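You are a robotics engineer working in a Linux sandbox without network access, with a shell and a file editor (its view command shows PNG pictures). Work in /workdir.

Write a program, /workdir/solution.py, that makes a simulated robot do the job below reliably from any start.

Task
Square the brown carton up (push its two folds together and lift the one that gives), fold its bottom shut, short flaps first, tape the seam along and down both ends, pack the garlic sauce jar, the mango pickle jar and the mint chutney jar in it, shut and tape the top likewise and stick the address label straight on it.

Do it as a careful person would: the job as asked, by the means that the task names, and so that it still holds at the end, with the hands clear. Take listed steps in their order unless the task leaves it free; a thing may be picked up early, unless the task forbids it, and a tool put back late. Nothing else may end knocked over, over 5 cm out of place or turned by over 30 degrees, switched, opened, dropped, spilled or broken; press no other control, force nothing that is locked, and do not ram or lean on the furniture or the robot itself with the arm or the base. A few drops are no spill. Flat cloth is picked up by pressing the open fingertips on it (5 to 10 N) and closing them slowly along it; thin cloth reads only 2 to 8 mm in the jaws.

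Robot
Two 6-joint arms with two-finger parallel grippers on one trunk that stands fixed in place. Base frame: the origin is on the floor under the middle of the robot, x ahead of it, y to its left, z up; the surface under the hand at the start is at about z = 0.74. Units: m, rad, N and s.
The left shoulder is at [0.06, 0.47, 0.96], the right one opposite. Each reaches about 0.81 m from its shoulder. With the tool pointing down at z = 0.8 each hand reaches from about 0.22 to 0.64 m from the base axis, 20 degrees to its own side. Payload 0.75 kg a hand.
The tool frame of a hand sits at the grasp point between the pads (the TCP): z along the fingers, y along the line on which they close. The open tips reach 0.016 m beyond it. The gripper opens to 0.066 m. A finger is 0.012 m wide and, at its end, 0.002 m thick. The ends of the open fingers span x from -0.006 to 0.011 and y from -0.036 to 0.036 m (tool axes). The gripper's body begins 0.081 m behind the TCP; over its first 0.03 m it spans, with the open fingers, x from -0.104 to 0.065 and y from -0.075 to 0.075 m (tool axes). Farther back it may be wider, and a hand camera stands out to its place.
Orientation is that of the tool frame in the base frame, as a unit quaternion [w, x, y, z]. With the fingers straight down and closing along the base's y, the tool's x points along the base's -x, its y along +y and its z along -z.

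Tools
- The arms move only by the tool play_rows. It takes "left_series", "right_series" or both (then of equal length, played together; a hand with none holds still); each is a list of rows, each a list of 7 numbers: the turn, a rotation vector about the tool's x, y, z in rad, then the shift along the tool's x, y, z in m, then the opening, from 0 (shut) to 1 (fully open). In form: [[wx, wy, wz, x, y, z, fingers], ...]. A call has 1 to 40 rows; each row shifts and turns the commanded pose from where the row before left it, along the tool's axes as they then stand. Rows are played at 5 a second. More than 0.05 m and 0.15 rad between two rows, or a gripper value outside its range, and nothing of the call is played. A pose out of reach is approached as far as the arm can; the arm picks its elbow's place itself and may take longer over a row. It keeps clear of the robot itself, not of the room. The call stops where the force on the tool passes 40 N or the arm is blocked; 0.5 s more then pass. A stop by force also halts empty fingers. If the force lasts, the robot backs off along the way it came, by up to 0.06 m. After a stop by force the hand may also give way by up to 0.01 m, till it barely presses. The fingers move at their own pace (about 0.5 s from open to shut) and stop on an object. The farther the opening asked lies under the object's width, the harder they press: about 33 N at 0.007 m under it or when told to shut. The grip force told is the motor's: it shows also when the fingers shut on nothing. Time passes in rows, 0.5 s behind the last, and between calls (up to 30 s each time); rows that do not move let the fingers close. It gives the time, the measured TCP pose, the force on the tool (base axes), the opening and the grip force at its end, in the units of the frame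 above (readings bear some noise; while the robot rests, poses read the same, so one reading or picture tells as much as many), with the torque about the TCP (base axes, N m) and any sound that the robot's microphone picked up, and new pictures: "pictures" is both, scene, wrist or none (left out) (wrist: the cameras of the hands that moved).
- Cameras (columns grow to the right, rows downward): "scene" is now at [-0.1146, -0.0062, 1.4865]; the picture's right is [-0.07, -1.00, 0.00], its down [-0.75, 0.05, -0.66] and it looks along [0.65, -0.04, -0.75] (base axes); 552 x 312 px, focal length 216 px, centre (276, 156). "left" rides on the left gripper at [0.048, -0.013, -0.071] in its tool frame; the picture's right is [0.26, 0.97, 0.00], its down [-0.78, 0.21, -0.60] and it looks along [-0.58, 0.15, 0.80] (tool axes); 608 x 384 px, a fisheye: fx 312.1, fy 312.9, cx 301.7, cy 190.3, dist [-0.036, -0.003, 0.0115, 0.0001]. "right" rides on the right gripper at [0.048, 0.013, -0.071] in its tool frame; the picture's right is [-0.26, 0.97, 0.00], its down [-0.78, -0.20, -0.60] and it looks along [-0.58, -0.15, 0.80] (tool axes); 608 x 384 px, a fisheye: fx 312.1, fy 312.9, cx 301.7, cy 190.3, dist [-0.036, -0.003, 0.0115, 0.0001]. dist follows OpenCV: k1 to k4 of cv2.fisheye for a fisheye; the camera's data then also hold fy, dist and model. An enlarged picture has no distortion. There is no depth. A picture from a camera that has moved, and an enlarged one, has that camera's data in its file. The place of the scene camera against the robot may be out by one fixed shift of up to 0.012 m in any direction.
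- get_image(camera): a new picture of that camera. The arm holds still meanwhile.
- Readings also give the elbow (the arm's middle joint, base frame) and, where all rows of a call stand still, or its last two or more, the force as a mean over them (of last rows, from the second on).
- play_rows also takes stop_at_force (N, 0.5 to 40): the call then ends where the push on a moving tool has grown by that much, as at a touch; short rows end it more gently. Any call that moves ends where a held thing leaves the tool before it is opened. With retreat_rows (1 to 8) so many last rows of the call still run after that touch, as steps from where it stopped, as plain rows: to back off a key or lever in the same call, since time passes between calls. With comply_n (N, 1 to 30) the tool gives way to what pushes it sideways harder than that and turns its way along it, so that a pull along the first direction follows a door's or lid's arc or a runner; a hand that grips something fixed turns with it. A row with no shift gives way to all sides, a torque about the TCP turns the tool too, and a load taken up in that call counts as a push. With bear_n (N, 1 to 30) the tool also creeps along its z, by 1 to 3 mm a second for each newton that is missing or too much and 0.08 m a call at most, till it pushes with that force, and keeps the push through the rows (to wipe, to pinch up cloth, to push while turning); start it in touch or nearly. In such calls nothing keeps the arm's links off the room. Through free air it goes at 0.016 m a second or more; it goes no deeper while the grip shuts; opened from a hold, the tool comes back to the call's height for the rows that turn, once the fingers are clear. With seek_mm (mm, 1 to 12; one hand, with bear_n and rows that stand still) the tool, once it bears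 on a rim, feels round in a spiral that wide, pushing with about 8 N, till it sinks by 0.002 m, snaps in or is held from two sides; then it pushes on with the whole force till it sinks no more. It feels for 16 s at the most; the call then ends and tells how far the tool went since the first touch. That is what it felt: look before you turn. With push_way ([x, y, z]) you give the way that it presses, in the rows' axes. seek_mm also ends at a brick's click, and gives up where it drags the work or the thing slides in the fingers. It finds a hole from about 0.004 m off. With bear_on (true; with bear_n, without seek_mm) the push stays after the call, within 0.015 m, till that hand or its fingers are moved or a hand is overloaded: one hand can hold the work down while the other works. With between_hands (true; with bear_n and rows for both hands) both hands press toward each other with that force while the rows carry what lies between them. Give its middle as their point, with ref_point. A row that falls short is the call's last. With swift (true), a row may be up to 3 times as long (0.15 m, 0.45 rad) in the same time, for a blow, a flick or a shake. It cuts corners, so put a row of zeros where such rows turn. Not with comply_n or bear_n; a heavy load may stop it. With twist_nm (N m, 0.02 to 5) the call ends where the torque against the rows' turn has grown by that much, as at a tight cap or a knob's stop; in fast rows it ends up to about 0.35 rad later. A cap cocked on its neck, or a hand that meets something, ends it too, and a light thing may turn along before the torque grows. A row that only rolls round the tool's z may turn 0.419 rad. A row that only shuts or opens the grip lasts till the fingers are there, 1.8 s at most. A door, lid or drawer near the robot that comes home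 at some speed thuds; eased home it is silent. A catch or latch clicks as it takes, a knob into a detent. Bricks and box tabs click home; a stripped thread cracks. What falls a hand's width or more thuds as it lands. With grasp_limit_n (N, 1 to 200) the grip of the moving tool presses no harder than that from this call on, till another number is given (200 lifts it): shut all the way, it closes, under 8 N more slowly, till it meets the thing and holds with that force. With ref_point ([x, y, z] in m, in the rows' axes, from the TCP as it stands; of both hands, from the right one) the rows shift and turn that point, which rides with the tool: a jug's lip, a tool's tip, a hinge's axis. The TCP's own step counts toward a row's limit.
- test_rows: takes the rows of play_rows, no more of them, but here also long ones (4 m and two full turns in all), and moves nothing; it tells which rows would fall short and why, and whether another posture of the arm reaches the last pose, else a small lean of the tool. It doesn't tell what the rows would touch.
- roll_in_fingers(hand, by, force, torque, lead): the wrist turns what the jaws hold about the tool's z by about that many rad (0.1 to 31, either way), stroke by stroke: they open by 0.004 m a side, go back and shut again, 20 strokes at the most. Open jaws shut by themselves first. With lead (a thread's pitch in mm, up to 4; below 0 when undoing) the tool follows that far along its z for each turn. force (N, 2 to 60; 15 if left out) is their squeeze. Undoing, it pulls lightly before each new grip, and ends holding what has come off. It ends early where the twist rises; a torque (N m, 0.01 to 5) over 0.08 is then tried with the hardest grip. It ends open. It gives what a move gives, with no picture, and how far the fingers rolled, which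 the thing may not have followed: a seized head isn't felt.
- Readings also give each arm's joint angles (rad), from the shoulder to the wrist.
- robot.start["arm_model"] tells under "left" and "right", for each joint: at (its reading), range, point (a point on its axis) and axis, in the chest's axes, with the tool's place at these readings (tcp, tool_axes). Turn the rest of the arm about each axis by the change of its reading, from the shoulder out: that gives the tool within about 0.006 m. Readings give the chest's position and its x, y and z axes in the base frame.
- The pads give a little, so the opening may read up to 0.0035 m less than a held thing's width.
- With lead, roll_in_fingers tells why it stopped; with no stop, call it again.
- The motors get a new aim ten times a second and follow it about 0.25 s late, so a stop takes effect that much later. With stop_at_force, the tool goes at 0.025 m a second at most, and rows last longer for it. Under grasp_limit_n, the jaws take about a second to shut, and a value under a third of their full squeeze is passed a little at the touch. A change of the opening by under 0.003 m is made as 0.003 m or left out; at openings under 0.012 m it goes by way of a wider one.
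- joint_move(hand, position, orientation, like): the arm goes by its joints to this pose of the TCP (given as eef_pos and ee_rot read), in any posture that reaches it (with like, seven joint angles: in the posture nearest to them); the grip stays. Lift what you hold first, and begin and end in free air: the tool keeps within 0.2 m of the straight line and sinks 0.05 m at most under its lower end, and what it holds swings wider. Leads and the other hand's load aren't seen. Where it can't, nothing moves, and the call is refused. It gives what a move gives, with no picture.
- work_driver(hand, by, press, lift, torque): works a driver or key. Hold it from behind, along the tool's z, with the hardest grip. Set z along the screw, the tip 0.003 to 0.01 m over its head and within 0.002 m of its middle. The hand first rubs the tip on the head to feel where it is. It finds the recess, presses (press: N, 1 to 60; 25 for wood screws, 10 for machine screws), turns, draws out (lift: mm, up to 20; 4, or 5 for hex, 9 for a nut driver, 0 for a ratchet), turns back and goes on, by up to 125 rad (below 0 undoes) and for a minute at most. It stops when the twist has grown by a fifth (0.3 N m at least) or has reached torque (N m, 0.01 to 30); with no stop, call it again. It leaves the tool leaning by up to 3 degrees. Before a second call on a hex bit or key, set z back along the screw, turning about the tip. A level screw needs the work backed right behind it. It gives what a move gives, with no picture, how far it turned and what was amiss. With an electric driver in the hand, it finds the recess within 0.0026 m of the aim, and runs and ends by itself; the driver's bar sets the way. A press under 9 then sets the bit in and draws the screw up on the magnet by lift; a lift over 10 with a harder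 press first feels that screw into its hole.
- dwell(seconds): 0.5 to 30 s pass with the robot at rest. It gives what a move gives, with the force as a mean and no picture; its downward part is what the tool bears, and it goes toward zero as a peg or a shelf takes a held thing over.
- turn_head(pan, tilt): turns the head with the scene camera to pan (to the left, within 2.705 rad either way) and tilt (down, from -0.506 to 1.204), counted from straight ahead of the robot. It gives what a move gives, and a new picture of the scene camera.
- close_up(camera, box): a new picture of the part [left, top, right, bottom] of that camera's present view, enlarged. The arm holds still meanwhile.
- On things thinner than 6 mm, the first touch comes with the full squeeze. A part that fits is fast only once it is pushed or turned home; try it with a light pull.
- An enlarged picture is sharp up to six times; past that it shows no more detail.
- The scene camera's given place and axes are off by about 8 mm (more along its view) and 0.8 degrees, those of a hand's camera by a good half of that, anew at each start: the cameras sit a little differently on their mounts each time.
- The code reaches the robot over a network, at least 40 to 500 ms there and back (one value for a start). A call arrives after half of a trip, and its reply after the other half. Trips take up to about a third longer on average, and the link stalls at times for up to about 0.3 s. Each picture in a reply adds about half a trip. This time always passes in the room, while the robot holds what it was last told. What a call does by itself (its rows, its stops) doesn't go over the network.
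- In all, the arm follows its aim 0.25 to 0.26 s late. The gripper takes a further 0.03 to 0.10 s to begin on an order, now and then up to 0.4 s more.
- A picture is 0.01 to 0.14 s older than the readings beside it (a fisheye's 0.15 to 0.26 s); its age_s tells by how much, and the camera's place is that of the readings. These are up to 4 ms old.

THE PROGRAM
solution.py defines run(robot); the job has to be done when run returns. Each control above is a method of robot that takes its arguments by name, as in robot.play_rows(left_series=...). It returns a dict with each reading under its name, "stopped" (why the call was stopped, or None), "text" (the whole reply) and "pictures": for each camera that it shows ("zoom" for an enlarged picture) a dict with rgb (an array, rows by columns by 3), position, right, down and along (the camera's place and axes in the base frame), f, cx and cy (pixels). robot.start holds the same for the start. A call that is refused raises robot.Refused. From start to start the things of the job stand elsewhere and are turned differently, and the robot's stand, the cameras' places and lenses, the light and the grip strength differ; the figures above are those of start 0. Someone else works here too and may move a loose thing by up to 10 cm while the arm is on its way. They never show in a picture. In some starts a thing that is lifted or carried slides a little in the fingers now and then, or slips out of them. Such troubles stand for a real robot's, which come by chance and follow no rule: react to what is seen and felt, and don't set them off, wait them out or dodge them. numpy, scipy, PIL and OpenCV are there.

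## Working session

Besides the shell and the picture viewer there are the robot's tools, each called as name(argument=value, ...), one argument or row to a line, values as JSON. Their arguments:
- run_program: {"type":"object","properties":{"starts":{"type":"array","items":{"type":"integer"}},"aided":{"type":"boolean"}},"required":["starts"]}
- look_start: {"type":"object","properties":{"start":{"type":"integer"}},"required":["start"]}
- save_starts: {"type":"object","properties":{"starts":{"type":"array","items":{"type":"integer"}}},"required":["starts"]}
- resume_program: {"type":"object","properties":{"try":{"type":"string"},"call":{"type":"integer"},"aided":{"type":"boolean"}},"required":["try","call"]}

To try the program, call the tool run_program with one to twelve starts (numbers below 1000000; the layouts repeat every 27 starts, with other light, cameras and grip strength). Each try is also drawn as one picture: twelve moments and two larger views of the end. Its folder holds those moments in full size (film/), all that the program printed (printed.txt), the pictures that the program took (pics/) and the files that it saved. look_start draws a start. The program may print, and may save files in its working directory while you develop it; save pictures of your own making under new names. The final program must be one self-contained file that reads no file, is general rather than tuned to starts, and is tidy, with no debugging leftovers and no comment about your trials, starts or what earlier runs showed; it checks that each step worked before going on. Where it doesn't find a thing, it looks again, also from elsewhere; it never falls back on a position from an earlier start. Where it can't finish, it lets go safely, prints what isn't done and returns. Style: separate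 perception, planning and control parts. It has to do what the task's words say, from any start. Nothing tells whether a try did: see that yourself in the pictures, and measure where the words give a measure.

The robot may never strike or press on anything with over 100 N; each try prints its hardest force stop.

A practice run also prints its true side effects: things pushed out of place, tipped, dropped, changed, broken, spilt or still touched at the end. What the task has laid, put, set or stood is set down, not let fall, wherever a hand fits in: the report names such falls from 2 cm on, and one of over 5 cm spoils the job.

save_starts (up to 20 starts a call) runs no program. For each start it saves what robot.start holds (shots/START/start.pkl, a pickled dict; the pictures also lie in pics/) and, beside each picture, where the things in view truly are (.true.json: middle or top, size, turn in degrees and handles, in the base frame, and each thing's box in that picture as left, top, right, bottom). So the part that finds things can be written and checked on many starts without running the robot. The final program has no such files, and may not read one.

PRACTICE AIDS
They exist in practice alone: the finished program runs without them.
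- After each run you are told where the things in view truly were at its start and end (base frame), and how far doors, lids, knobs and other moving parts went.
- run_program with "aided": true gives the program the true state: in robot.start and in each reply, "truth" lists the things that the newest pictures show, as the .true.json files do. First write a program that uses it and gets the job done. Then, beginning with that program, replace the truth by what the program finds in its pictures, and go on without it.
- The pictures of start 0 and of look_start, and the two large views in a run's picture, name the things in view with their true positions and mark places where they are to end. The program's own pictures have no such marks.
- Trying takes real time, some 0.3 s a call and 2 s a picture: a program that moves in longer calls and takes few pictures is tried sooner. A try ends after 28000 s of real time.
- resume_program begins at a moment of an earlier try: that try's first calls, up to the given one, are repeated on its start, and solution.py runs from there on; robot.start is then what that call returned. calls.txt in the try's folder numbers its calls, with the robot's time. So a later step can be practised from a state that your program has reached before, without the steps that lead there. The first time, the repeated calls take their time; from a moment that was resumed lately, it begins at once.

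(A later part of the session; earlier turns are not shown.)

```bash
cd /workdir; wc -l src/*.py
```

```text
   210 src/a_geometry.py
   243 src/b_control.py
   134 src/c_space.py
   745 src/d_plan.py
   500 src/e_see.py
   228 src/f_table.py
   636 src/g_job.py
  2696 total
```

```bash
cd /workdir; grep -n "^class \|^def \|    def " src/g_job.py src/d_plan.py
```

```text
src/g_job.py:8:class Worker:
src/g_job.py:11:    def __init__(self, robot):
src/g_job.py:16:    def balls(self, hand, q=None, opening=0.0):
src/g_job.py:20:    def routes(self, goals, grips):
src/g_job.py:27:            def gap(q):
src/g_job.py:34:    def go(self, left=None, right=None, grips=None):
src/g_job.py:47:    def away(self, hand):
src/g_job.py:50:    def home(self, *hands):
src/g_job.py:53:    def start(self, *ways, exact=True):
src/g_job.py:59:    def lead(self, ways, first, last=None, speed=0.06):
src/g_job.py:63:    def press(self, hand, T, force):
src/g_job.py:67:    def approach(self, plan, find, hover):
src/g_job.py:83:    def meet_carton(self, plan, exact=True):
src/g_job.py:98:    def withdraw(self, *hands):
src/g_job.py:114:class Roller:
src/g_job.py:117:    def __init__(self, arms, lid, grip):
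src/g_job.py:121:    def lead(self, keys, speed=0.05):
src/g_job.py:124:    def roll(self, key, times=1.0, feel=True):
src/g_job.py:142:    def lay_wall(self, keys):
src/g_job.py:151:    def lay_top(self, keys):
src/g_job.py:162:class Job(Worker):
src/g_job.py:165:    def __init__(self, robot):
src/g_job.py:170:    def steps(self):
src/g_job.py:177:    def run(self):
src/g_job.py:185:    def attempt(self, name, step, tries=5):
src/g_job.py:196:    def let_go(self):
src/g_job.py:208:    def recover(self):
src/g_job.py:213:    def give_up(self):
src/g_job.py:225:    def look_round(self):
src/g_job.py:251:    def bring(self, station):
src/g_job.py:266:    def carry(self, goal):
src/g_job.py:287:    def turn_over(self):
src/g_job.py:305:    def square_up(self):
src/g_job.py:325:    def touch_folds(self, tube, square):
src/g_job.py:343:    def lift_fold(self, tube):
src/g_job.py:349:        def span():
src/g_job.py:364:    def bend(self, tube, reached):
src/g_job.py:377:    def fold(self):
src/g_job.py:397:    def fold_shorts(self):
src/g_job.py:403:    def hook_longs(self):
src/g_job.py:418:    def fold_longs(self):
src/g_job.py:436:    def take_jar(self, hand, name, slant):
src/g_job.py:439:        def plan():
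src/g_job.py:448:    def set_jar(self, way, foot):
src/g_job.py:462:    def stand_jar(self, hand, foot, slant):
src/g_job.py:466:    def pack(self):
src/g_job.py:488:    def find_gun(self, hand):
src/g_job.py:495:    def take_gun(self):
src/g_job.py:505:    def lay_gun(self, place):
src/g_job.py:518:    def move_gun_aside(self):
src/g_job.py:529:    def hold_lid(self, way):
src/g_job.py:533:    def leave_lid(self, way):
src/g_job.py:537:    def show_gun(self):
src/g_job.py:543:    def lay_strip(self):
src/g_job.py:568:    def tape(self, last=False):
src/g_job.py:591:    def peel_label(self):
src/g_job.py:603:    def stick_label(self):
src/g_job.py:610:        def plan():
src/g_job.py:635:def run(robot):
src/d_plan.py:16:class Carton:
src/d_plan.py:21:    def __init__(self, K, lower=OPEN, upper=OPEN, square=90.0):
src/d_plan.py:24:    def but(self, **changes):
src/d_plan.py:27:    def panels(self):
src/d_plan.py:46:    def block(self):
src/d_plan.py:52:    def room(self, blocks):
src/d_plan.py:57:    def blocks(self):
src/d_plan.py:62:    def corners(self):
src/d_plan.py:67:    def rested(self):
src/d_plan.py:71:    def placed(self, middle, yaw, roll=0.0):
src/d_plan.py:75:    def folded(self, side, angle):
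src/d_plan.py:78:    def stands(self):
src/d_plan.py:81:    def flat(self):
src/d_plan.py:84:    def taped(self):
src/d_plan.py:87:    def middle(self):
src/d_plan.py:90:    def turned_over(self):
src/d_plan.py:95:    def upright(self):
src/d_plan.py:98:    def yaw(self):
src/d_plan.py:101:    def path_to(self, goal, roll=0.0, height=0.13):
src/d_plan.py:113:def lying_flat(middle, yaw, square=FLAT):
src/d_plan.py:126:def drooped(grip, angle):
src/d_plan.py:131:def gun_blocks(gun):
src/d_plan.py:142:def jar_grip(slant):
src/d_plan.py:147:def jar_post(foot):
src/d_plan.py:151:def held_balls(grip, balls):
src/d_plan.py:159:class Way:
src/d_plan.py:162:    def __init__(self, hand, poses, path, opening, load, merit, note):
src/d_plan.py:168:def find_ways(hand, choices, opening, blocks, work=None, load=None, tight=None):
src/d_plan.py:190:def best_first(ways):
src/d_plan.py:194:def best_way(ways, what):
src/d_plan.py:200:def best_pair(choices, most=12):
src/d_plan.py:215:def way_beside(ways, balls):
src/d_plan.py:225:class Tube:
src/d_plan.py:236:    def __init__(self, carton, aside, shift):
src/d_plan.py:240:    def left(self, point, slant=12):
src/d_plan.py:243:    def right(self, point, slant=25):
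src/d_plan.py:247:    def right_fold(square, rise=0.0):
src/d_plan.py:251:    def span(self, square):
src/d_plan.py:255:    def align(self, left_tip, right_tip, square):
src/d_plan.py:260:    def hands(self, square, rise, squeeze, share=0.0, lift=0.0):
src/d_plan.py:267:    def beside(self, height):
src/d_plan.py:271:    def outcomes(self, carton):
src/d_plan.py:277:    def leave(self):
src/d_plan.py:283:def plan_squaring(carton, blocks):
src/d_plan.py:297:def plan_sliding(path, blocks):
src/d_plan.py:311:def on_end_wall(carton, side, spot, R, gap):
src/d_plan.py:317:def squeeze_steps(path):
src/d_plan.py:322:def plan_roll(path, blocks):
src/d_plan.py:340:def plan_pinch(path, flaps, asides, blocks):
src/d_plan.py:357:def plan_jar(hand, foot, slant, blocks, beside=()):
src/d_plan.py:366:def plan_packing(carton, blocks, spot=None, held_at=None):
src/d_plan.py:386:def plan_relay(spots, slant, blocks):
src/d_plan.py:399:class Lid:
src/d_plan.py:414:    def __init__(self, carton, half_turn=False):
src/d_plan.py:418:    def blocks(self, angles):
src/d_plan.py:422:    def on_flap(side, angle, radius):
src/d_plan.py:429:    def touch(self, point, normal, R, finger=0.0):
src/d_plan.py:432:    def fold(self, side, angles, flip, last, radius=0.052):
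src/d_plan.py:440:    def astride(self, end, flip, inner, roll, rise, gap):
src/d_plan.py:446:    def hook(self, end, flip, rise):
src/d_plan.py:455:    def crease(self, flip, rise):
src/d_plan.py:463:    def shut(self, flip, rise, yaw, first):
src/d_plan.py:472:    def holds(self, spots, turns, above):
src/d_plan.py:480:    def stroke(self, grip, keys):
src/d_plan.py:486:def plan_gun(gun, grip, blocks):
src/d_plan.py:497:def plan_gun_aside(gun, blocks):
src/d_plan.py:503:def plan_shorts(carton, blocks):
src/d_plan.py:515:def plan_hooks(carton, blocks):
src/d_plan.py:529:def plan_longs(carton, blocks):
src/d_plan.py:543:def plan_stroke(carton, grip, blocks):
src/d_plan.py:551:def plan_taping(carton, grip, blocks):
src/d_plan.py:566:def on_label(label, pitch, flip, offset=(0, 0, 0)):
src/d_plan.py:571:def plan_peel(label, blocks):
src/d_plan.py:580:def plan_label(carton, flip, blocks):
src/d_plan.py:608:def merit_of(*plans):
src/d_plan.py:621:def places_round(carton, wish, roll, blocks, edge, overhang):
src/d_plan.py:638:def best_place(places, merit, enough, most=40):
src/d_plan.py:651:def path_merit(path, blocks):
src/d_plan.py:657:def plan_move(carton, goal, blocks):
src/d_plan.py:673:class Station:
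src/d_plan.py:676:    def __init__(self, wish, plans, enough, overhang, upright=True):
src/d_plan.py:679:    def merit(self, carton, blocks, edge=0.0):
src/d_plan.py:686:    def place(self, carton, blocks, edge):
src/d_plan.py:690:        def merit(goal):
src/d_plan.py:697:def plan_raising(carton, blocks):
src/d_plan.py:710:def plan_turning(carton, blocks, edge):
src/d_plan.py:712:    def merit(goal):
src/d_plan.py:723:def plan_views(hand, mount, target, blocks, other, count=8):
```

```bash
cd /workdir; sed -n 1,435p src/g_job.py
```

```text
from b_control import *
from f_table import *

# ======================================================================
# Control: moving about the table
# ======================================================================

class Worker:
    """Moves the hands about the table without touching what is known to be on it."""

    def __init__(self, robot):
        self.arms = Arms(robot)
        self.eyes = Eyes(robot, self.arms)
        self.table = Table(self.eyes)

    def balls(self, hand, q=None, opening=0.0):
        arm = self.arms.arm[hand]
        return arm_balls(hand, arm.aim if q is None else q, max(opening, self.arms.gap(hand) / JAW), arm.load)

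    def routes(self, goals, grips):
        """Free routes to these joint angles for one arm after the other, in the order given."""
        blocks = self.table.all_blocks() + [TABLE_TOP]
        where, routes = {h: self.arms.arm[h].aim for h in HANDS}, {}
        for h, goal in goals:
            other = self.balls(OTHER[h], where[OTHER[h]], grips[OTHER[h]])

            def gap(q):
                balls = self.balls(h, q, grips[h])
                return min(room_gap(balls, blocks), own_gap(h, balls), ball_gap(balls, other))

            routes[h], where[h] = find_route(where[h], goal, gap), goal
        return routes

    def go(self, left=None, right=None, grips=None):
        """Bring the arms to these joint angles by free ways, together where that is safe. Fingers that hold something stay shut."""
        goals = [(h, q) for h, q in zip(HANDS, (left, right)) if q is not None]
        grips = {h: arm.opening if arm.holds else (grips or {}).get(h, arm.opening) for h, arm in self.arms.arm.items()}
        try:
            routes = self.routes(goals, grips)
        except Trouble:
            routes = self.routes(goals[::-1], grips)
        swept = [np.vstack([self.balls(h, q, grips[h]) for a, b in zip([self.arms.arm[h].aim] + r, r) for q in between(a, b, 0.2)])
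                 for h, r in routes.items()]
        for turn in [routes] if len(routes) == 2 and ball_gap(*swept) > 0.02 else [{h: r} for h, r in routes.items()]:
            self.arms.swing(**turn, grips=grips)

    def away(self, hand):
        return np.abs(self.arms.arm[hand].aim - postures(hand, HOME[hand])[0]).max() > 0.1

    def home(self, *hands):
        self.go(**{h: postures(h, HOME[h])[0] for h in hands or HANDS if self.away(h)})

    def start(self, *ways, exact=True):
        """Bring the hands to where these ways begin."""
        self.go(**{way.hand: way.path[0] for way in ways}, grips={way.hand: way.grips[0] for way in ways})
        for way in ways if exact else ():
            self.arms.settle(way.hand, within=0.002, tries=3)

    def lead(self, ways, first, last=None, speed=0.06):
        """Lead the hands through a stretch of their ways."""
        self.arms.trace(**{way.hand: way.poses[first:last] for way in ways}, speed=speed, grips={way.hand: way.grips[first:last] for way in ways})

    def press(self, hand, T, force):
        """Touch down at a pose and bear on it."""
        self.arms.trace(**{hand: [T] + self.arms.bearing(hand, [T], -force * Z)}, speed=0.045)

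    def approach(self, plan, find, hover):
        """Bring a hand along its way to a thing, up to the pose hover(way). It looks again as it goes, since things get moved."""
        way = plan()
        for _ in range(4):
            self.start(way)
            hand, moved = way.hand, find(way.hand)
            way = plan()
            if moved < 0.02 and np.abs(way.path[0] - self.arms.arm[hand].aim).max() < 0.2:
                self.arms.move(**{hand: hover(way)}, speed=0.12)
                self.arms.settle(hand)
                if find(hand) < 0.007:
                    return way
                self.arms.move(**{hand: way.poses[0]}, speed=0.12)
                way = plan()
        raise Trouble("a thing does not stay where it is seen")

    def meet_carton(self, plan, exact=True):
        """Bring the hands to the start of the ways that a plan gives. If the carton is moved meanwhile, plan again."""
        table = self.table
        for _ in range(3):
            before, ways = table.carton, plan()
            self.start(*ways, exact=exact)
            if table.carton_is_still():
                return ways
            self.home()
            table.find_carton()
            if alike(before.K, table.carton.K):
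                self.start(*ways, exact=exact)
                return ways
        raise Trouble("the carton does not stay where it is seen")

    def withdraw(self, *hands):
        """Draw hands back and up from wherever they are, together."""
        arms, ways = self.arms, {}
        arms.rest(*hands)
        for hand in hands:
            if arms.arm[hand].holds in (None, "carton"):
                arms.release(hand, min(arms.gap(hand) / JAW + 0.3, 1.0))
            T, q = arms.aim(hand), arms.arm[hand].aim
            for back, up in ((0.02, 0.1), (0.05, 0.08), (0.0, 0.06), (0.03, 0.02)):
                poses = [shifted(T, -back * T[:3, 2] + rise * Z) for rise in (0.005, up)]
                if hand not in ways and all(within_limits(inverse(hand, U, q), 0.01) for U in poses + [blend(T, poses[0], 0.3)]):
                    ways[hand] = poses
        if ways:
            arms.trace(**ways, speed=0.08)


class Roller:
    """Leads the tape gun's roller over the carton. It feels where the card truly is, and hears the tape come off the roll."""

    def __init__(self, arms, lid, grip):
        self.arms, self.lid, self.grip = arms, lid, grip
        self.spot, self.felt, self.gap = apply(np.linalg.inv(grip), ROLLER), np.zeros(3), arms.gap("right")

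    def lead(self, keys, speed=0.05):
        self.arms.trace(right=[shifted(T, self.felt) for T in self.lid.stroke(self.grip, keys)[0]], speed=speed)

    def roll(self, key, times=1.0, feel=True):
        """Go to one key of the way and push there so many times as hard as it says. Gives how often tape was heard to stick.

        The gun prises the jaws apart when it is pushed as hard as they can hold."""
        arms, ((T,), (push,)) = self.arms, self.lid.stroke(self.grip, [key])
        arms.heard = []
        for _ in range(3):
            goal = shifted(T, self.felt)
            arms.trace(right=arms.bearing("right", [goal], push * times, self.spot), speed=0.04)
            off, prised = arms.spot("right", self.spot) - apply(goal, self.spot), arms.gap("right") - self.gap
            deeper = off @ unit(push) if push.any() else 0.0
            if prised > 0.002 or np.linalg.norm(self.felt) > 0.035 or np.linalg.norm(off) > 0.02 + abs(deeper):
                raise Trouble("the gun's roller does not run as it should")
            if not feel or -0.0025 < deeper < (0.0025 if prised < 0.00025 else 1.0):
                break
            self.felt = self.felt + unit(push) * np.clip(deeper, -0.006, 0.012)
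        return arms.heard.count("rip")

    def lay_wall(self, keys):
        """Roll along a wall; once more and harder if not all three lengths of tape stick. Gives how many have."""
        rips, felt = self.roll(keys[0]), self.felt
        rips += sum(self.roll(key) for key in keys[1:])
        if rips < 3:
            rips += sum(self.roll(key, 1.3) for key in keys[-2::-1] + keys[1:])
        self.felt = felt
        return rips

    def lay_top(self, keys):
        """Roll along the seam, a length of tape at a time, and push harder where none sticks."""
        for key in keys:
            if not self.roll(key, feel=key != self.lid.TOP[-1]):
                self.roll(key, 1.4, feel=key != self.lid.TOP[-1])


# ======================================================================
# Control: the job
# ======================================================================

class Job(Worker):
    """The steps of the job. Each goes by what is seen, so it can be taken again after trouble."""

    def __init__(self, robot):
        super().__init__(robot)
        self.gun_place = self.gun_grip = self.jar_slant = self.label_flip = None
        self.below_fold = 0.001

    def steps(self):
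        return [("looking the table over", self.look_round), ("squaring the carton up", self.square_up),
                ("folding the bottom shut", self.fold), ("taping the bottom", self.tape),
                ("turning the carton over", self.turn_over), ("packing the jars", self.pack),
                ("folding the top shut", self.fold), ("taping the top", lambda: self.tape(last=True)),
                ("sticking the label on", self.stick_label)]

    def run(self):
        steps = self.steps()
        for i, (name, step) in enumerate(steps):
            if not self.attempt(name, step):
                self.give_up()
                return print("Not done: " + ", ".join(name for name, _ in steps[i:]))
        print("The carton is packed, taped and labelled.")

    def attempt(self, name, step, tries=5):
        for turn in range(tries):
            try:
                if turn:
                    self.recover()
                step()
                return True
            except (Trouble, self.arms.robot.Refused) as trouble:
                print(f"Trouble in {name}: {trouble}")
        return False

    def let_go(self):
        """Get clear, and put down what the hands hold where it came from."""
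        if any(map(self.away, HANDS)):
            self.withdraw(*filter(self.away, HANDS))
        for hand, name in zip(HANDS, self.arms.held()):
            if name in self.table.jars:
                self.home(OTHER[hand])
                self.stand_jar(hand, self.table.jars[name], self.jar_slant)
            elif name == "tape gun":
                self.lay_gun(self.table.gun)
        self.home()

    def recover(self):
        self.let_go()
        if self.table.carton is not None:
            self.table.find_all()

    def give_up(self):
        try:
            self.let_go()
            if self.gun_place is not None and apart(self.table.gun, self.gun_place)[0] > 0.03:
                self.take_gun()
                self.lay_gun(self.gun_place)
                self.home()
        except (Trouble, self.arms.robot.Refused) as trouble:
            print(f"Trouble in letting go: {trouble}")

    # ---- looking round

    def look_round(self):
        """Find the things, and from views of the flat carton learn where the cameras and hands truly are."""
        arms, eyes, table = self.arms, self.eyes, self.table
        self.home()
        eyes.open()
        table.survey()
        calibration = eyes.calibration
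        calibration.seen_carton = table.carton
        calibration.add("scene", None, table.view_of_carton())
        for hand in HANDS:
            arms.set_zero(hand, np.zeros(6))
            for q in plan_views(hand, calibration.mount(hand), table.carton.middle(), table.all_blocks(), self.balls(OTHER[hand])):
                self.go(**{hand: q})
                arms.dwell(0.5)
                calibration.add(hand, eyes.joints(hand), eyes.look(hand))
            self.home(hand)
        calibration.drop_strays()
        table.survey()
        if not alike(table.carton.K, calibration.carton().K, 0.4) or min(sum(look[0] == h for look in calibration.looks) for h in HANDS) < 5:
            raise Trouble("the views of the carton do not agree")
        for hand in HANDS:
            arms.set_zero(hand, calibration.zero(hand))
        self.gun_place = table.gun

    # ---- moving the carton

    def bring(self, station):
        """See that the carton is where a kind of work can be done on it."""
        table, least = self.table, 0.75 * station.enough
        for _ in range(4):
            if station.merit(table.carton, table.blocks(), table.edge) > least:
                return
            goal, merit = station.place(table.carton, table.blocks(), table.edge)
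            if merit < 0.6 * station.enough and self.move_gun_aside():
                continue
            if merit <= 0:
                raise Trouble("there is no place for the carton where the hands can work on it")
            self.carry(goal)
            least = min(0.05, merit / 2)
        raise Trouble("the carton does not come to its place")

    def carry(self, goal):
        """Bring the carton to a goal: flat, under the fingertips; else by a flap."""
        arms, table = self.arms, self.table
        ways = self.meet_carton(lambda: plan_move(table.carton, goal, table.blocks()), exact=not table.carton.flat())
        if table.carton.flat():
            arms.move(*(shifted(way.poses[1], 0.01 * Z) for way in ways), speed=0.08)
            arms.trace(*(arms.bearing(way.hand, way.poses[1:2], -7.0 * Z) for way in ways), speed=0.045)
            table.expect(goal, table.carton)
            arms.trace(*(arms.bearing(way.hand, way.poses[2:-1], -7.0 * Z) for way in ways), speed=0.06)
        else:
            way, hand = ways[0], ways[0].hand
            arms.move(**{hand: way.poses[1]}, speed=0.08)
            arms.grasp(hand, "carton", 0.0012, 0.006)
            table.expect(goal.upright(), table.carton)
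            arms.trace(**{hand: [shifted(T, 0.004 * Z) for T in way.poses[1:-1]]}, speed=0.12)
            arms.move(**{hand: way.poses[-2]}, speed=0.05)
            arms.release(hand, way.grips[0])
        arms.move(**{way.hand: way.poses[-1] for way in ways}, speed=0.1)
        self.home()
        table.find_carton()

    def turn_over(self):
        """Lay the carton on its side between both hands, then stand it on its shut end."""
        arms, table = self.arms, self.table
        if table.carton.stands() and min(table.carton.lower) < 45:
            goal = plan_turning(table.carton, table.blocks(), table.edge)
            end = goal.but(K=shifted(goal.K, 0.005 * Z))
            ways = self.meet_carton(lambda: plan_roll(table.carton.path_to(end, -90), table.blocks()))
            pushes = np.array([c.K[:3, 0] * 10.0 * (gap == 0) for c, gap in squeeze_steps(table.carton.path_to(end, -90))])
            table.expect(goal, table.carton)
            arms.trace(*(arms.bearing(way.hand, way.poses, side * pushes)[1:] for way, side in zip(ways, (1, -1))), speed=0.07)
            self.home()
            table.find_carton()
            if table.carton.stands():
                raise Trouble("the carton has not turned")
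        self.bring(PACKING)

    # ---- squaring up

    def square_up(self):
        table = self.table
        for _ in range(6):
            if table.carton.square > 76:
                return
            if table.carton.flat():
                self.bring(SQUARING)
            tube = self.meet_carton(lambda: plan_squaring(table.carton, table.blocks()), exact=False)[0].note
            square = table.carton.square
            table.expect(*tube.outcomes(table.carton))
            self.touch_folds(tube, square)
            reached = self.lift_fold(tube) if square < 25 else (square, 0.0)
            if reached:
                self.bend(tube, reached)
            else:
                self.withdraw(*HANDS)
            self.home()
            table.find_carton(0.06)
        raise Trouble("the carton does not stay square")

    def touch_folds(self, tube, square):
        """Feel for the table beside both folds. Then hold the right fingertip just under its fold and slide the carton against it."""
        arms = self.arms
        arms.move(*tube.beside(0.02))
        for depth in (0.005, 0.009, 0.013):
            arms.move(*tube.beside(-depth), speed=0.04)
            if min(arms.miss(h)[2] for h in HANDS) > 0.0025:
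                break
        left, right = (arms.spot(h, tube.TIPS[h])[2] - TABLE for h in HANDS)
        fold = HINGE_LONG * X + tube.right_fold(square) + (right - (self.below_fold if square < 25 else 0.008)) * Z
        arms.move(tube.left([-0.012, 0, left - 0.002]), tube.right([HINGE_LONG + HINGE_SHORT + 0.012, 0, fold[2] + 0.012]), speed=0.1)
        arms.move(right=tube.right(fold + 0.01 * X), speed=0.03)
        arms.settle("right", along=Z, within=0.0008, tries=8)
        arms.rest("right")
        arms.move(left=tube.left([0.017, 0, left - 0.002]), speed=0.03)
        arms.rest("left")
        tube.align(*(arms.spot(h, tube.TIPS[h]) for h in HANDS), square)

    def lift_fold(self, tube):
        """Push the folds together and lift the right one till the carton gives. Gives the angle and the squeeze that it took, or None.

        A fingertip that is too high slips over the fold, and one that is too low lifts the carton as a stiff plate."""
        arms = self.arms

        def span():
            return np.linalg.norm(np.subtract(*(arms.spot(h, tube.TIPS[h]) for h in HANDS)))

        flat = span()
        for square, squeeze in tube.LIFT:
            arms.move(right=tube.hands(square, 0, squeeze)[1], speed=0.03)
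            if flat - span() > tube.span(FLAT) - tube.span(square) + 0.013:
                self.below_fold = min(self.below_fold + 0.001, 0.004)
                return None
            if square > 18 and flat - span() > 0.007:
                return square, squeeze
        self.below_fold = max(self.below_fold - 0.0012, -0.002)
        arms.move(right=tube.hands(3, 0, 0.0)[1], speed=0.05)
        return None

    def bend(self, tube, reached):
        """Bend the walls well past square, since they spring back, and ease them off."""
        arms, last = self.arms, np.array([reached[0], 0, reached[1], 0, 0])
        for key in [key for key in tube.BEND if key[0] > reached[0] + 5] + list(tube.EASE):
            arms.follow(*zip(*(tube.hands(*k) for k in np.linspace(last, key, 6)[1:])))
            last = key
            if key == tube.BEND[-1]:
                arms.dwell(2)
        for hands, speed in zip(tube.leave(), (0.04, 0.15)):
            arms.move(*hands, speed=speed)

    # ---- folding

    def fold(self):
        """Fold the upper flaps, the short ones first. The long ones are left ajar over them."""
        table = self.table
        for _ in range(7):
            upper = table.carton.upper if table.carton.stands() else OPEN
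            shorts, longs = (upper[LEFT], upper[RIGHT]), (upper[FAR], upper[NEAR])
            if min(longs) > 35 and min(shorts) > 55:
                return
            if min(shorts) < 30:
                self.bring(FOLDING)
                self.fold_shorts()
            elif min(shorts) < 55 or min(longs) < 7 or max(longs) < 25:
                self.bring(FOLDING)
                self.hook_longs()
            else:
                self.fold_longs()
            self.home()
            table.find_carton()
        raise Trouble("the flaps do not stay down")

    def fold_shorts(self):
        table = self.table
        ways = self.meet_carton(lambda: plan_shorts(table.carton, table.blocks()))
        table.expect(table.carton.but(upper=(0, 55, 0, 55)), table.carton)
        self.lead(ways, 1)

    def hook_longs(self):
        """Hold the short flaps down and tip the far flap over them, from both ends. Then crease it, so that it keeps them down."""
        arms, table = self.arms, self.table
        ways = left, right = self.meet_carton(lambda: plan_hooks(table.carton, table.blocks()))
        table.expect(table.carton.but(upper=(38, 85, table.carton.upper[NEAR], 85)), table.carton)
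        over = 2 + Lid.ROLLS
        self.lead(ways, 1, 2)
        arms.trace(*(arms.bearing(way.hand, way.poses[2:over], -10.0 * Z) for way in ways), speed=0.04, grips={way.hand: way.grips[2:over] for way in ways})
        self.lead([right], over, over + 2, 0.04)
        arms.grasp("right", "carton", 0.0012, 0.006)
        self.lead([left], over)
        self.lead([right], over + 2, -2, 0.05)
        arms.release("right", right.grips[-2])
        self.lead([right], -2)

    def fold_longs(self):
        table = self.table
        if merit_of(lambda: plan_longs(table.carton, table.blocks())) < 0.05:
            self.bring(FOLDING)
        ways = self.meet_carton(lambda: plan_longs(table.carton, table.blocks()))
        table.expect(table.carton.but(upper=AJAR), table.carton)
        self.lead(ways, 1, 4, 0.05)
        if max(np.linalg.norm(self.arms.miss(h)) for h in HANDS) > 0.018:
            self.arms.trace(*(way.poses[2::-1] for way in ways), speed=0.05)
            self.home()
            table.find_carton()
            self.bring(FOLDING)
            return self.hook_longs()
        self.lead(ways, 4, -1, 0.05)
        self.lead(ways, -1)

    # ---- jars
```

```bash
cd /workdir; sed -n 399,545p src/d_plan.py; cat tmp/h3.py
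```

```text
class Lid:
    """Hand poses for work on the upper end of the standing carton. Its frame lies in the middle of the rim."""

    # The tape's way, in stretches: the roller's place along and over the lid, the handle's rise, and the push along and upward.
    COME = [(0.16, 0.05, 115, 0, 0), (0.136, -0.052, 122, 0, 0)]
    UP = [(0.1207, z, 122 - 45 * (z + 0.052), -4.5, 0) for z in np.linspace(-0.052, 0.002, 7)]
    ROUND = [(0.134, 0.008, 112, 0, 0), (0.126, 0.031, 100, 0, 0), (0.1, 0.029, 85, 0, 0)]
    TOP = [(x, 0.014, 64 + 210 * x, 0, -7.5 - 10 * x) for x in np.linspace(0.1, -0.1, 11)]
    OVER = [(-0.118, 0.02, 36, 0, 0), (-0.133, 0.012, 28, 0, 0), (-0.133, -0.009, 28, 0, 0)]
    DOWN = ([(-0.1207, -0.009, 28, 4.5, 0), (-0.13, -0.01, 28, 0, 0), (-0.13, -0.026, 28, 0, 0)]
            + [(-0.1207, z, 28, 4.5, 0) for z in (-0.027, -0.037, -0.047)])
    LEAVE = [(-0.138, -0.044, 34, 0, 0), (-0.17, 0.05, 50, 0, 0)]
    STROKE = COME + UP + ROUND + TOP + OVER + DOWN + LEAVE
    TACKS, ROLLS = 4, 11

    def __init__(self, carton, half_turn=False):
        self.carton = carton.but(K=carton.K @ pose([0, 0, 0], rot(Z, 180 * half_turn)))
        self.T = self.carton.K @ pose(HALF[2] * Z, np.eye(3))

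    def blocks(self, angles):
        return self.carton.but(upper=angles).blocks()

    @staticmethod
    def on_flap(side, angle, radius):
        """A point on the outer face of a flap that is folded by this angle, and the face's normal."""
        out, t = OUTWARD[side], np.radians(angle)
        hinge = out * (HALF[1 - side % 2] - CARD / 2) - Z * CARD * (side % 2)
        normal = out * np.cos(t) + Z * np.sin(t)
        return hinge + radius * (Z * np.cos(t) - out * np.sin(t)) + normal * CARD / 2, normal

    def touch(self, point, normal, R, finger=0.0):
        return self.T @ put([0, finger, TIP], point + normal * 0.006 * abs(R[:, 0] @ normal), R)

    def fold(self, side, angles, flip, last, radius=0.052):
        """Fingertips that lead a flap through these angles, always nearly square to it, from a pose clear of it."""
        out, poses = OUTWARD[side], []
        for angle, gap in [(angles[0], 0.04)] + [(a, 0.0) for a in angles]:
            point, normal = self.on_flap(side, angle, radius)
            poses.append(self.touch(point + gap * normal, normal, axes(lean(-out, np.interp(angle, [0, 60, 90], [78, 30, last])), x=flip * out)))
        return poses

    def astride(self, end, flip, inner, roll, rise, gap):
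        """The pose of fingers that reach round the far flap from one end, rolled about its hinge, with the inner fingertip at a point."""
        up, normal = rot(X, roll) @ Z, rot(X, roll) @ Y
        R = axes(-(end * X * np.cos(np.radians(rise)) + up * np.sin(np.radians(rise))), y=flip * normal)
        return self.T @ put([0, -flip * gap / 2, TIP], inner * np.array([end, 1, 1]), R)

    def hook(self, end, flip, rise):
        """Poses, openings and flap angles as the inner finger holds a short flap down and the outer one tips the far flap over it; then away."""
        first = np.clip(self.carton.upper[FAR], 0, 35)
        keys = [((x, y - z * np.tan(np.radians(first)), z), first, gap) for x, y, z, gap in ((0.13, 0.052, 0.1, 0.042), (0.095, 0.056, 0.028, 0.032))]
        keys += [((0.078, 0.061, 0.0015), roll, gap) for roll, gap in zip(np.linspace(first, 52, self.ROLLS), np.linspace(0.021, 0.014, self.ROLLS))]
        keys += [((0.082, 0.056, 0.004), 48, 0.03), ((0.15, 0.0, 0.055), 48, 0.036)]
        poses = [self.astride(end, flip, inner, roll, rise, gap) for inner, roll, gap in keys]
        return poses, [gap / JAW for *_, gap in keys], [max(roll - 9, first) for _, roll, _ in keys]

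    def crease(self, flip, rise):
        """Poses, openings and flap angles as the right hand pinches the far flap by its end, bends it well down and leaves it."""
        poses, keys = [], ((0.086, 43, 0.026), (0.086, 43, 0), (0.086, 62, 0), (0.086, 82, 0), (0.086, 42, 0), (0.086, 38, 0.03), (0.14, 38, 0.03))
        for x, angle, gap in keys:
            point, normal = self.on_flap(FAR, angle, 0.046 + (x - 0.086) * np.tan(np.radians(rise)))
            poses.append(self.astride(1, flip, point + x * X - 0.004 * Y - normal * (CARD + gap) / 2, angle + 4 * (angle > 50), rise, gap))
        return poses, [gap / JAW for *_, gap in keys], [angle for _, angle, _ in keys]

    def shut(self, flip, rise, yaw, first):
        """Poses and flap angles as the shut fingers, coming from the right, lead the far flap down from its first angle and leave it."""
        R = axes(lean(-heading(yaw), 90 - rise), y=flip * rot(Z, yaw) @ Y)
        poses, angles = [], (first, first, max(first + 8, 30), 55, 70, 85, 100, 55)
        for angle, gap in zip(angles, (0.035, 0.008, 0, 0, 0, 0, 0, 0.05)):
            point, normal = self.on_flap(FAR, angle, 0.054)
            poses.append(self.touch(point + gap * normal + X * 0.012 * (angle / 90) ** 2, normal, R))
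        return poses, angles

    def holds(self, spots, turns, above):
        """Choices of open fingertips over and on the lid, leaning this many degrees round from its length."""
        choices = []
        for (x, y), turn, slant, flip in itertools.product(spots, turns, (25, 40, 50, 60), (1, -1)):
            R = axes(lean(heading(turn), slant), y=flip * heading(turn + 90))
            choices.append(([self.touch(np.array([x, y, CARD / 2 + h]), Z, R) for h in (above, 0.0)], 0.005 * slant, (x, y, turn, slant, flip)))
        return choices

    def stroke(self, grip, keys):
        """Poses of the hand that leads the gun through these keys of its way, and the roller's pushes."""
        poses = [self.T @ put(ROLLER, [x, 0, z], rot(Y, rise) @ np.column_stack([X, Z, -Y])) @ grip for x, z, rise, _, _ in keys]
        return poses, [self.T[:3, :3] @ [along, 0, up] for *_, along, up in keys]


def plan_gun(gun, grip, blocks):
    """The right hand's way down to the gun's handle; a little askew where the wrist would be at its end."""
    choices = []
    for askew in (0, -4, 4, -8, 8, -12, 12):
        T = gun @ grip
        T = turned(T, rot(Z, askew), T[:3, 3])
        above = turned(T, rot(gun[:3, 1], -18), T[:3, 3])
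        choices.append(([shifted(above, 0.11 * Z), shifted(T, 0.03 * Z), T], 0.03 * abs(askew), askew))
    return best_way(find_ways("right", choices, 0.75, blocks), "the tape gun's place")


def plan_gun_aside(gun, blocks):
    """A place for the gun that is farther from the carton."""
    places = [pose([x, min(gun[1, 3] - 0.06, -0.535), GUN_HEIGHT], rot(Z, yaw)) for x in (0.42, 0.45) for yaw in (-10, 0, 10)]
    return max(places, key=lambda T: merit_of(lambda: [plan_gun(T, GUN_GRIP, blocks)]))


def plan_shorts(carton, blocks):
    """Ways for folding both short flaps down and leaving them."""
    lid, angles = Lid(carton), (0, 15, 30, 45, 60, 75, 90, 102, 75, 55)
    work = [lid.blocks((0, a, 0, a)) for a in (0, *angles, 55)]
    ways = []
    for hand, side in zip(HANDS, (LEFT, RIGHT)):
        strokes = {note: lid.fold(side, angles, *note) for note in itertools.product((1, -1), (15, 24))}
        choices = [(poses + [shifted(poses[-1], 0.08 * Z)], 0.02 * (note[1] - 15), note) for note, poses in strokes.items()]
        ways.append(find_ways(hand, choices, 0.8, blocks, work))
    return best_pair([ways])


def plan_hooks(carton, blocks):
    """Ways for tipping the far flap over the short ones; the right hand's goes on to crease it."""
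    lid, lefts, rights = Lid(carton), [], []
    for flip, rise in itertools.product((1, -1), (36, 42)):
        poses, grips, angles = lid.hook(-1, flip, rise)
        work = [lid.blocks((a, 60 if i < 2 else 90, carton.upper[NEAR], 60 if i < 2 else 90)) for i, a in enumerate(angles)]
        lefts += find_ways("left", [(poses, 0.01 * (42 - rise), (flip, rise))], grips, blocks, work)
        for low in (20, 30):
            poses, grips, angles = (a[:-1] + b for a, b in zip(lid.hook(1, flip, rise), lid.crease(flip, low)))
            work = [lid.blocks((a, 60 if i < 2 else 90, carton.upper[NEAR], 60 if i < 2 else 90)) for i, a in enumerate(angles)]
            rights += find_ways("right", [(poses, 0.01 * (42 - rise), (flip, rise, low))], grips, blocks, work)
    return best_pair([(best_first(lefts), best_first(rights))])


def plan_longs(carton, blocks):
    """Ways for folding both long flaps down and leaving them."""
    ways = []
    for hand, side in zip(HANDS, (NEAR, FAR)):
        lid, found = Lid(carton, hand == "left"), []
        first = np.clip(carton.upper[side], 0, 40)
        for note in itertools.product((1, -1), (35, 45), (15, 30, 40)):
            poses, angles = lid.shut(*note, first)
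            cost = 0.005 * abs(note[2] - 35 + first / 2)
            found += find_ways(hand, [(poses, cost, note)], 0.0, blocks, [lid.blocks((a, 90, a, 90)) for a in angles])
        ways.append(best_first(found))
    return best_pair([ways])


def plan_stroke(carton, grip, blocks):
    """The gun hand's way over the carton."""
    lid = Lid(carton)
def line(arms):
    Ti=np.linalg.inv(Lid(G.job.table.carton).T);G.robot.now=arms.reading.get('truth',[]);t=true_carton(G.robot.now)
    return ' '.join('%s%s g%.0f'%(h[0],mm(Ti[:3,:3]@arms.miss(h)),arms.gap(h)*1e3) for h in HANDS)+(' | %s y%.1f z%s sq%.0f %s'%(mm(Ti[:3,:3]@(t[0][:3,3]-G.job.table.carton.middle())),yaw_of(t[0][:3,0]),t[0][:3,2].round(2),t[1],' '.join('%s%d'%kv for kv in sorted(t[2].items()))) if t else '')
def traced(name):
    f=getattr(Job,name)
    def g(s,*a,**k):
        G.lid=getattr(G,'lid',0)+1
        try:return f(s,*a,**k)
        finally:G.lid-=1
    setattr(Job,name,g)
for n in ('hook_longs','fold_longs'):traced(n)
watch(Arms,'trace',lambda s,r,*a,**k:line(s) if getattr(G,'lid',0) else None)
_fg=Table.find_grip
def fg(s,g):
    try:r=_fg(s,g)
    except Trouble as e:log('GRIP TROUBLE',e);r=None
    t=true_grip(s.eyes.arms,g)
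    if t is not None and (r is None or abs(beta(r)-beta(t))>3):
        log('GRIP OVERRIDDEN',gdesc(t));return drooped(g,beta(t)-beta(g))
    return r if r is not None else drooped(g,7)
Table.find_grip=fg
```

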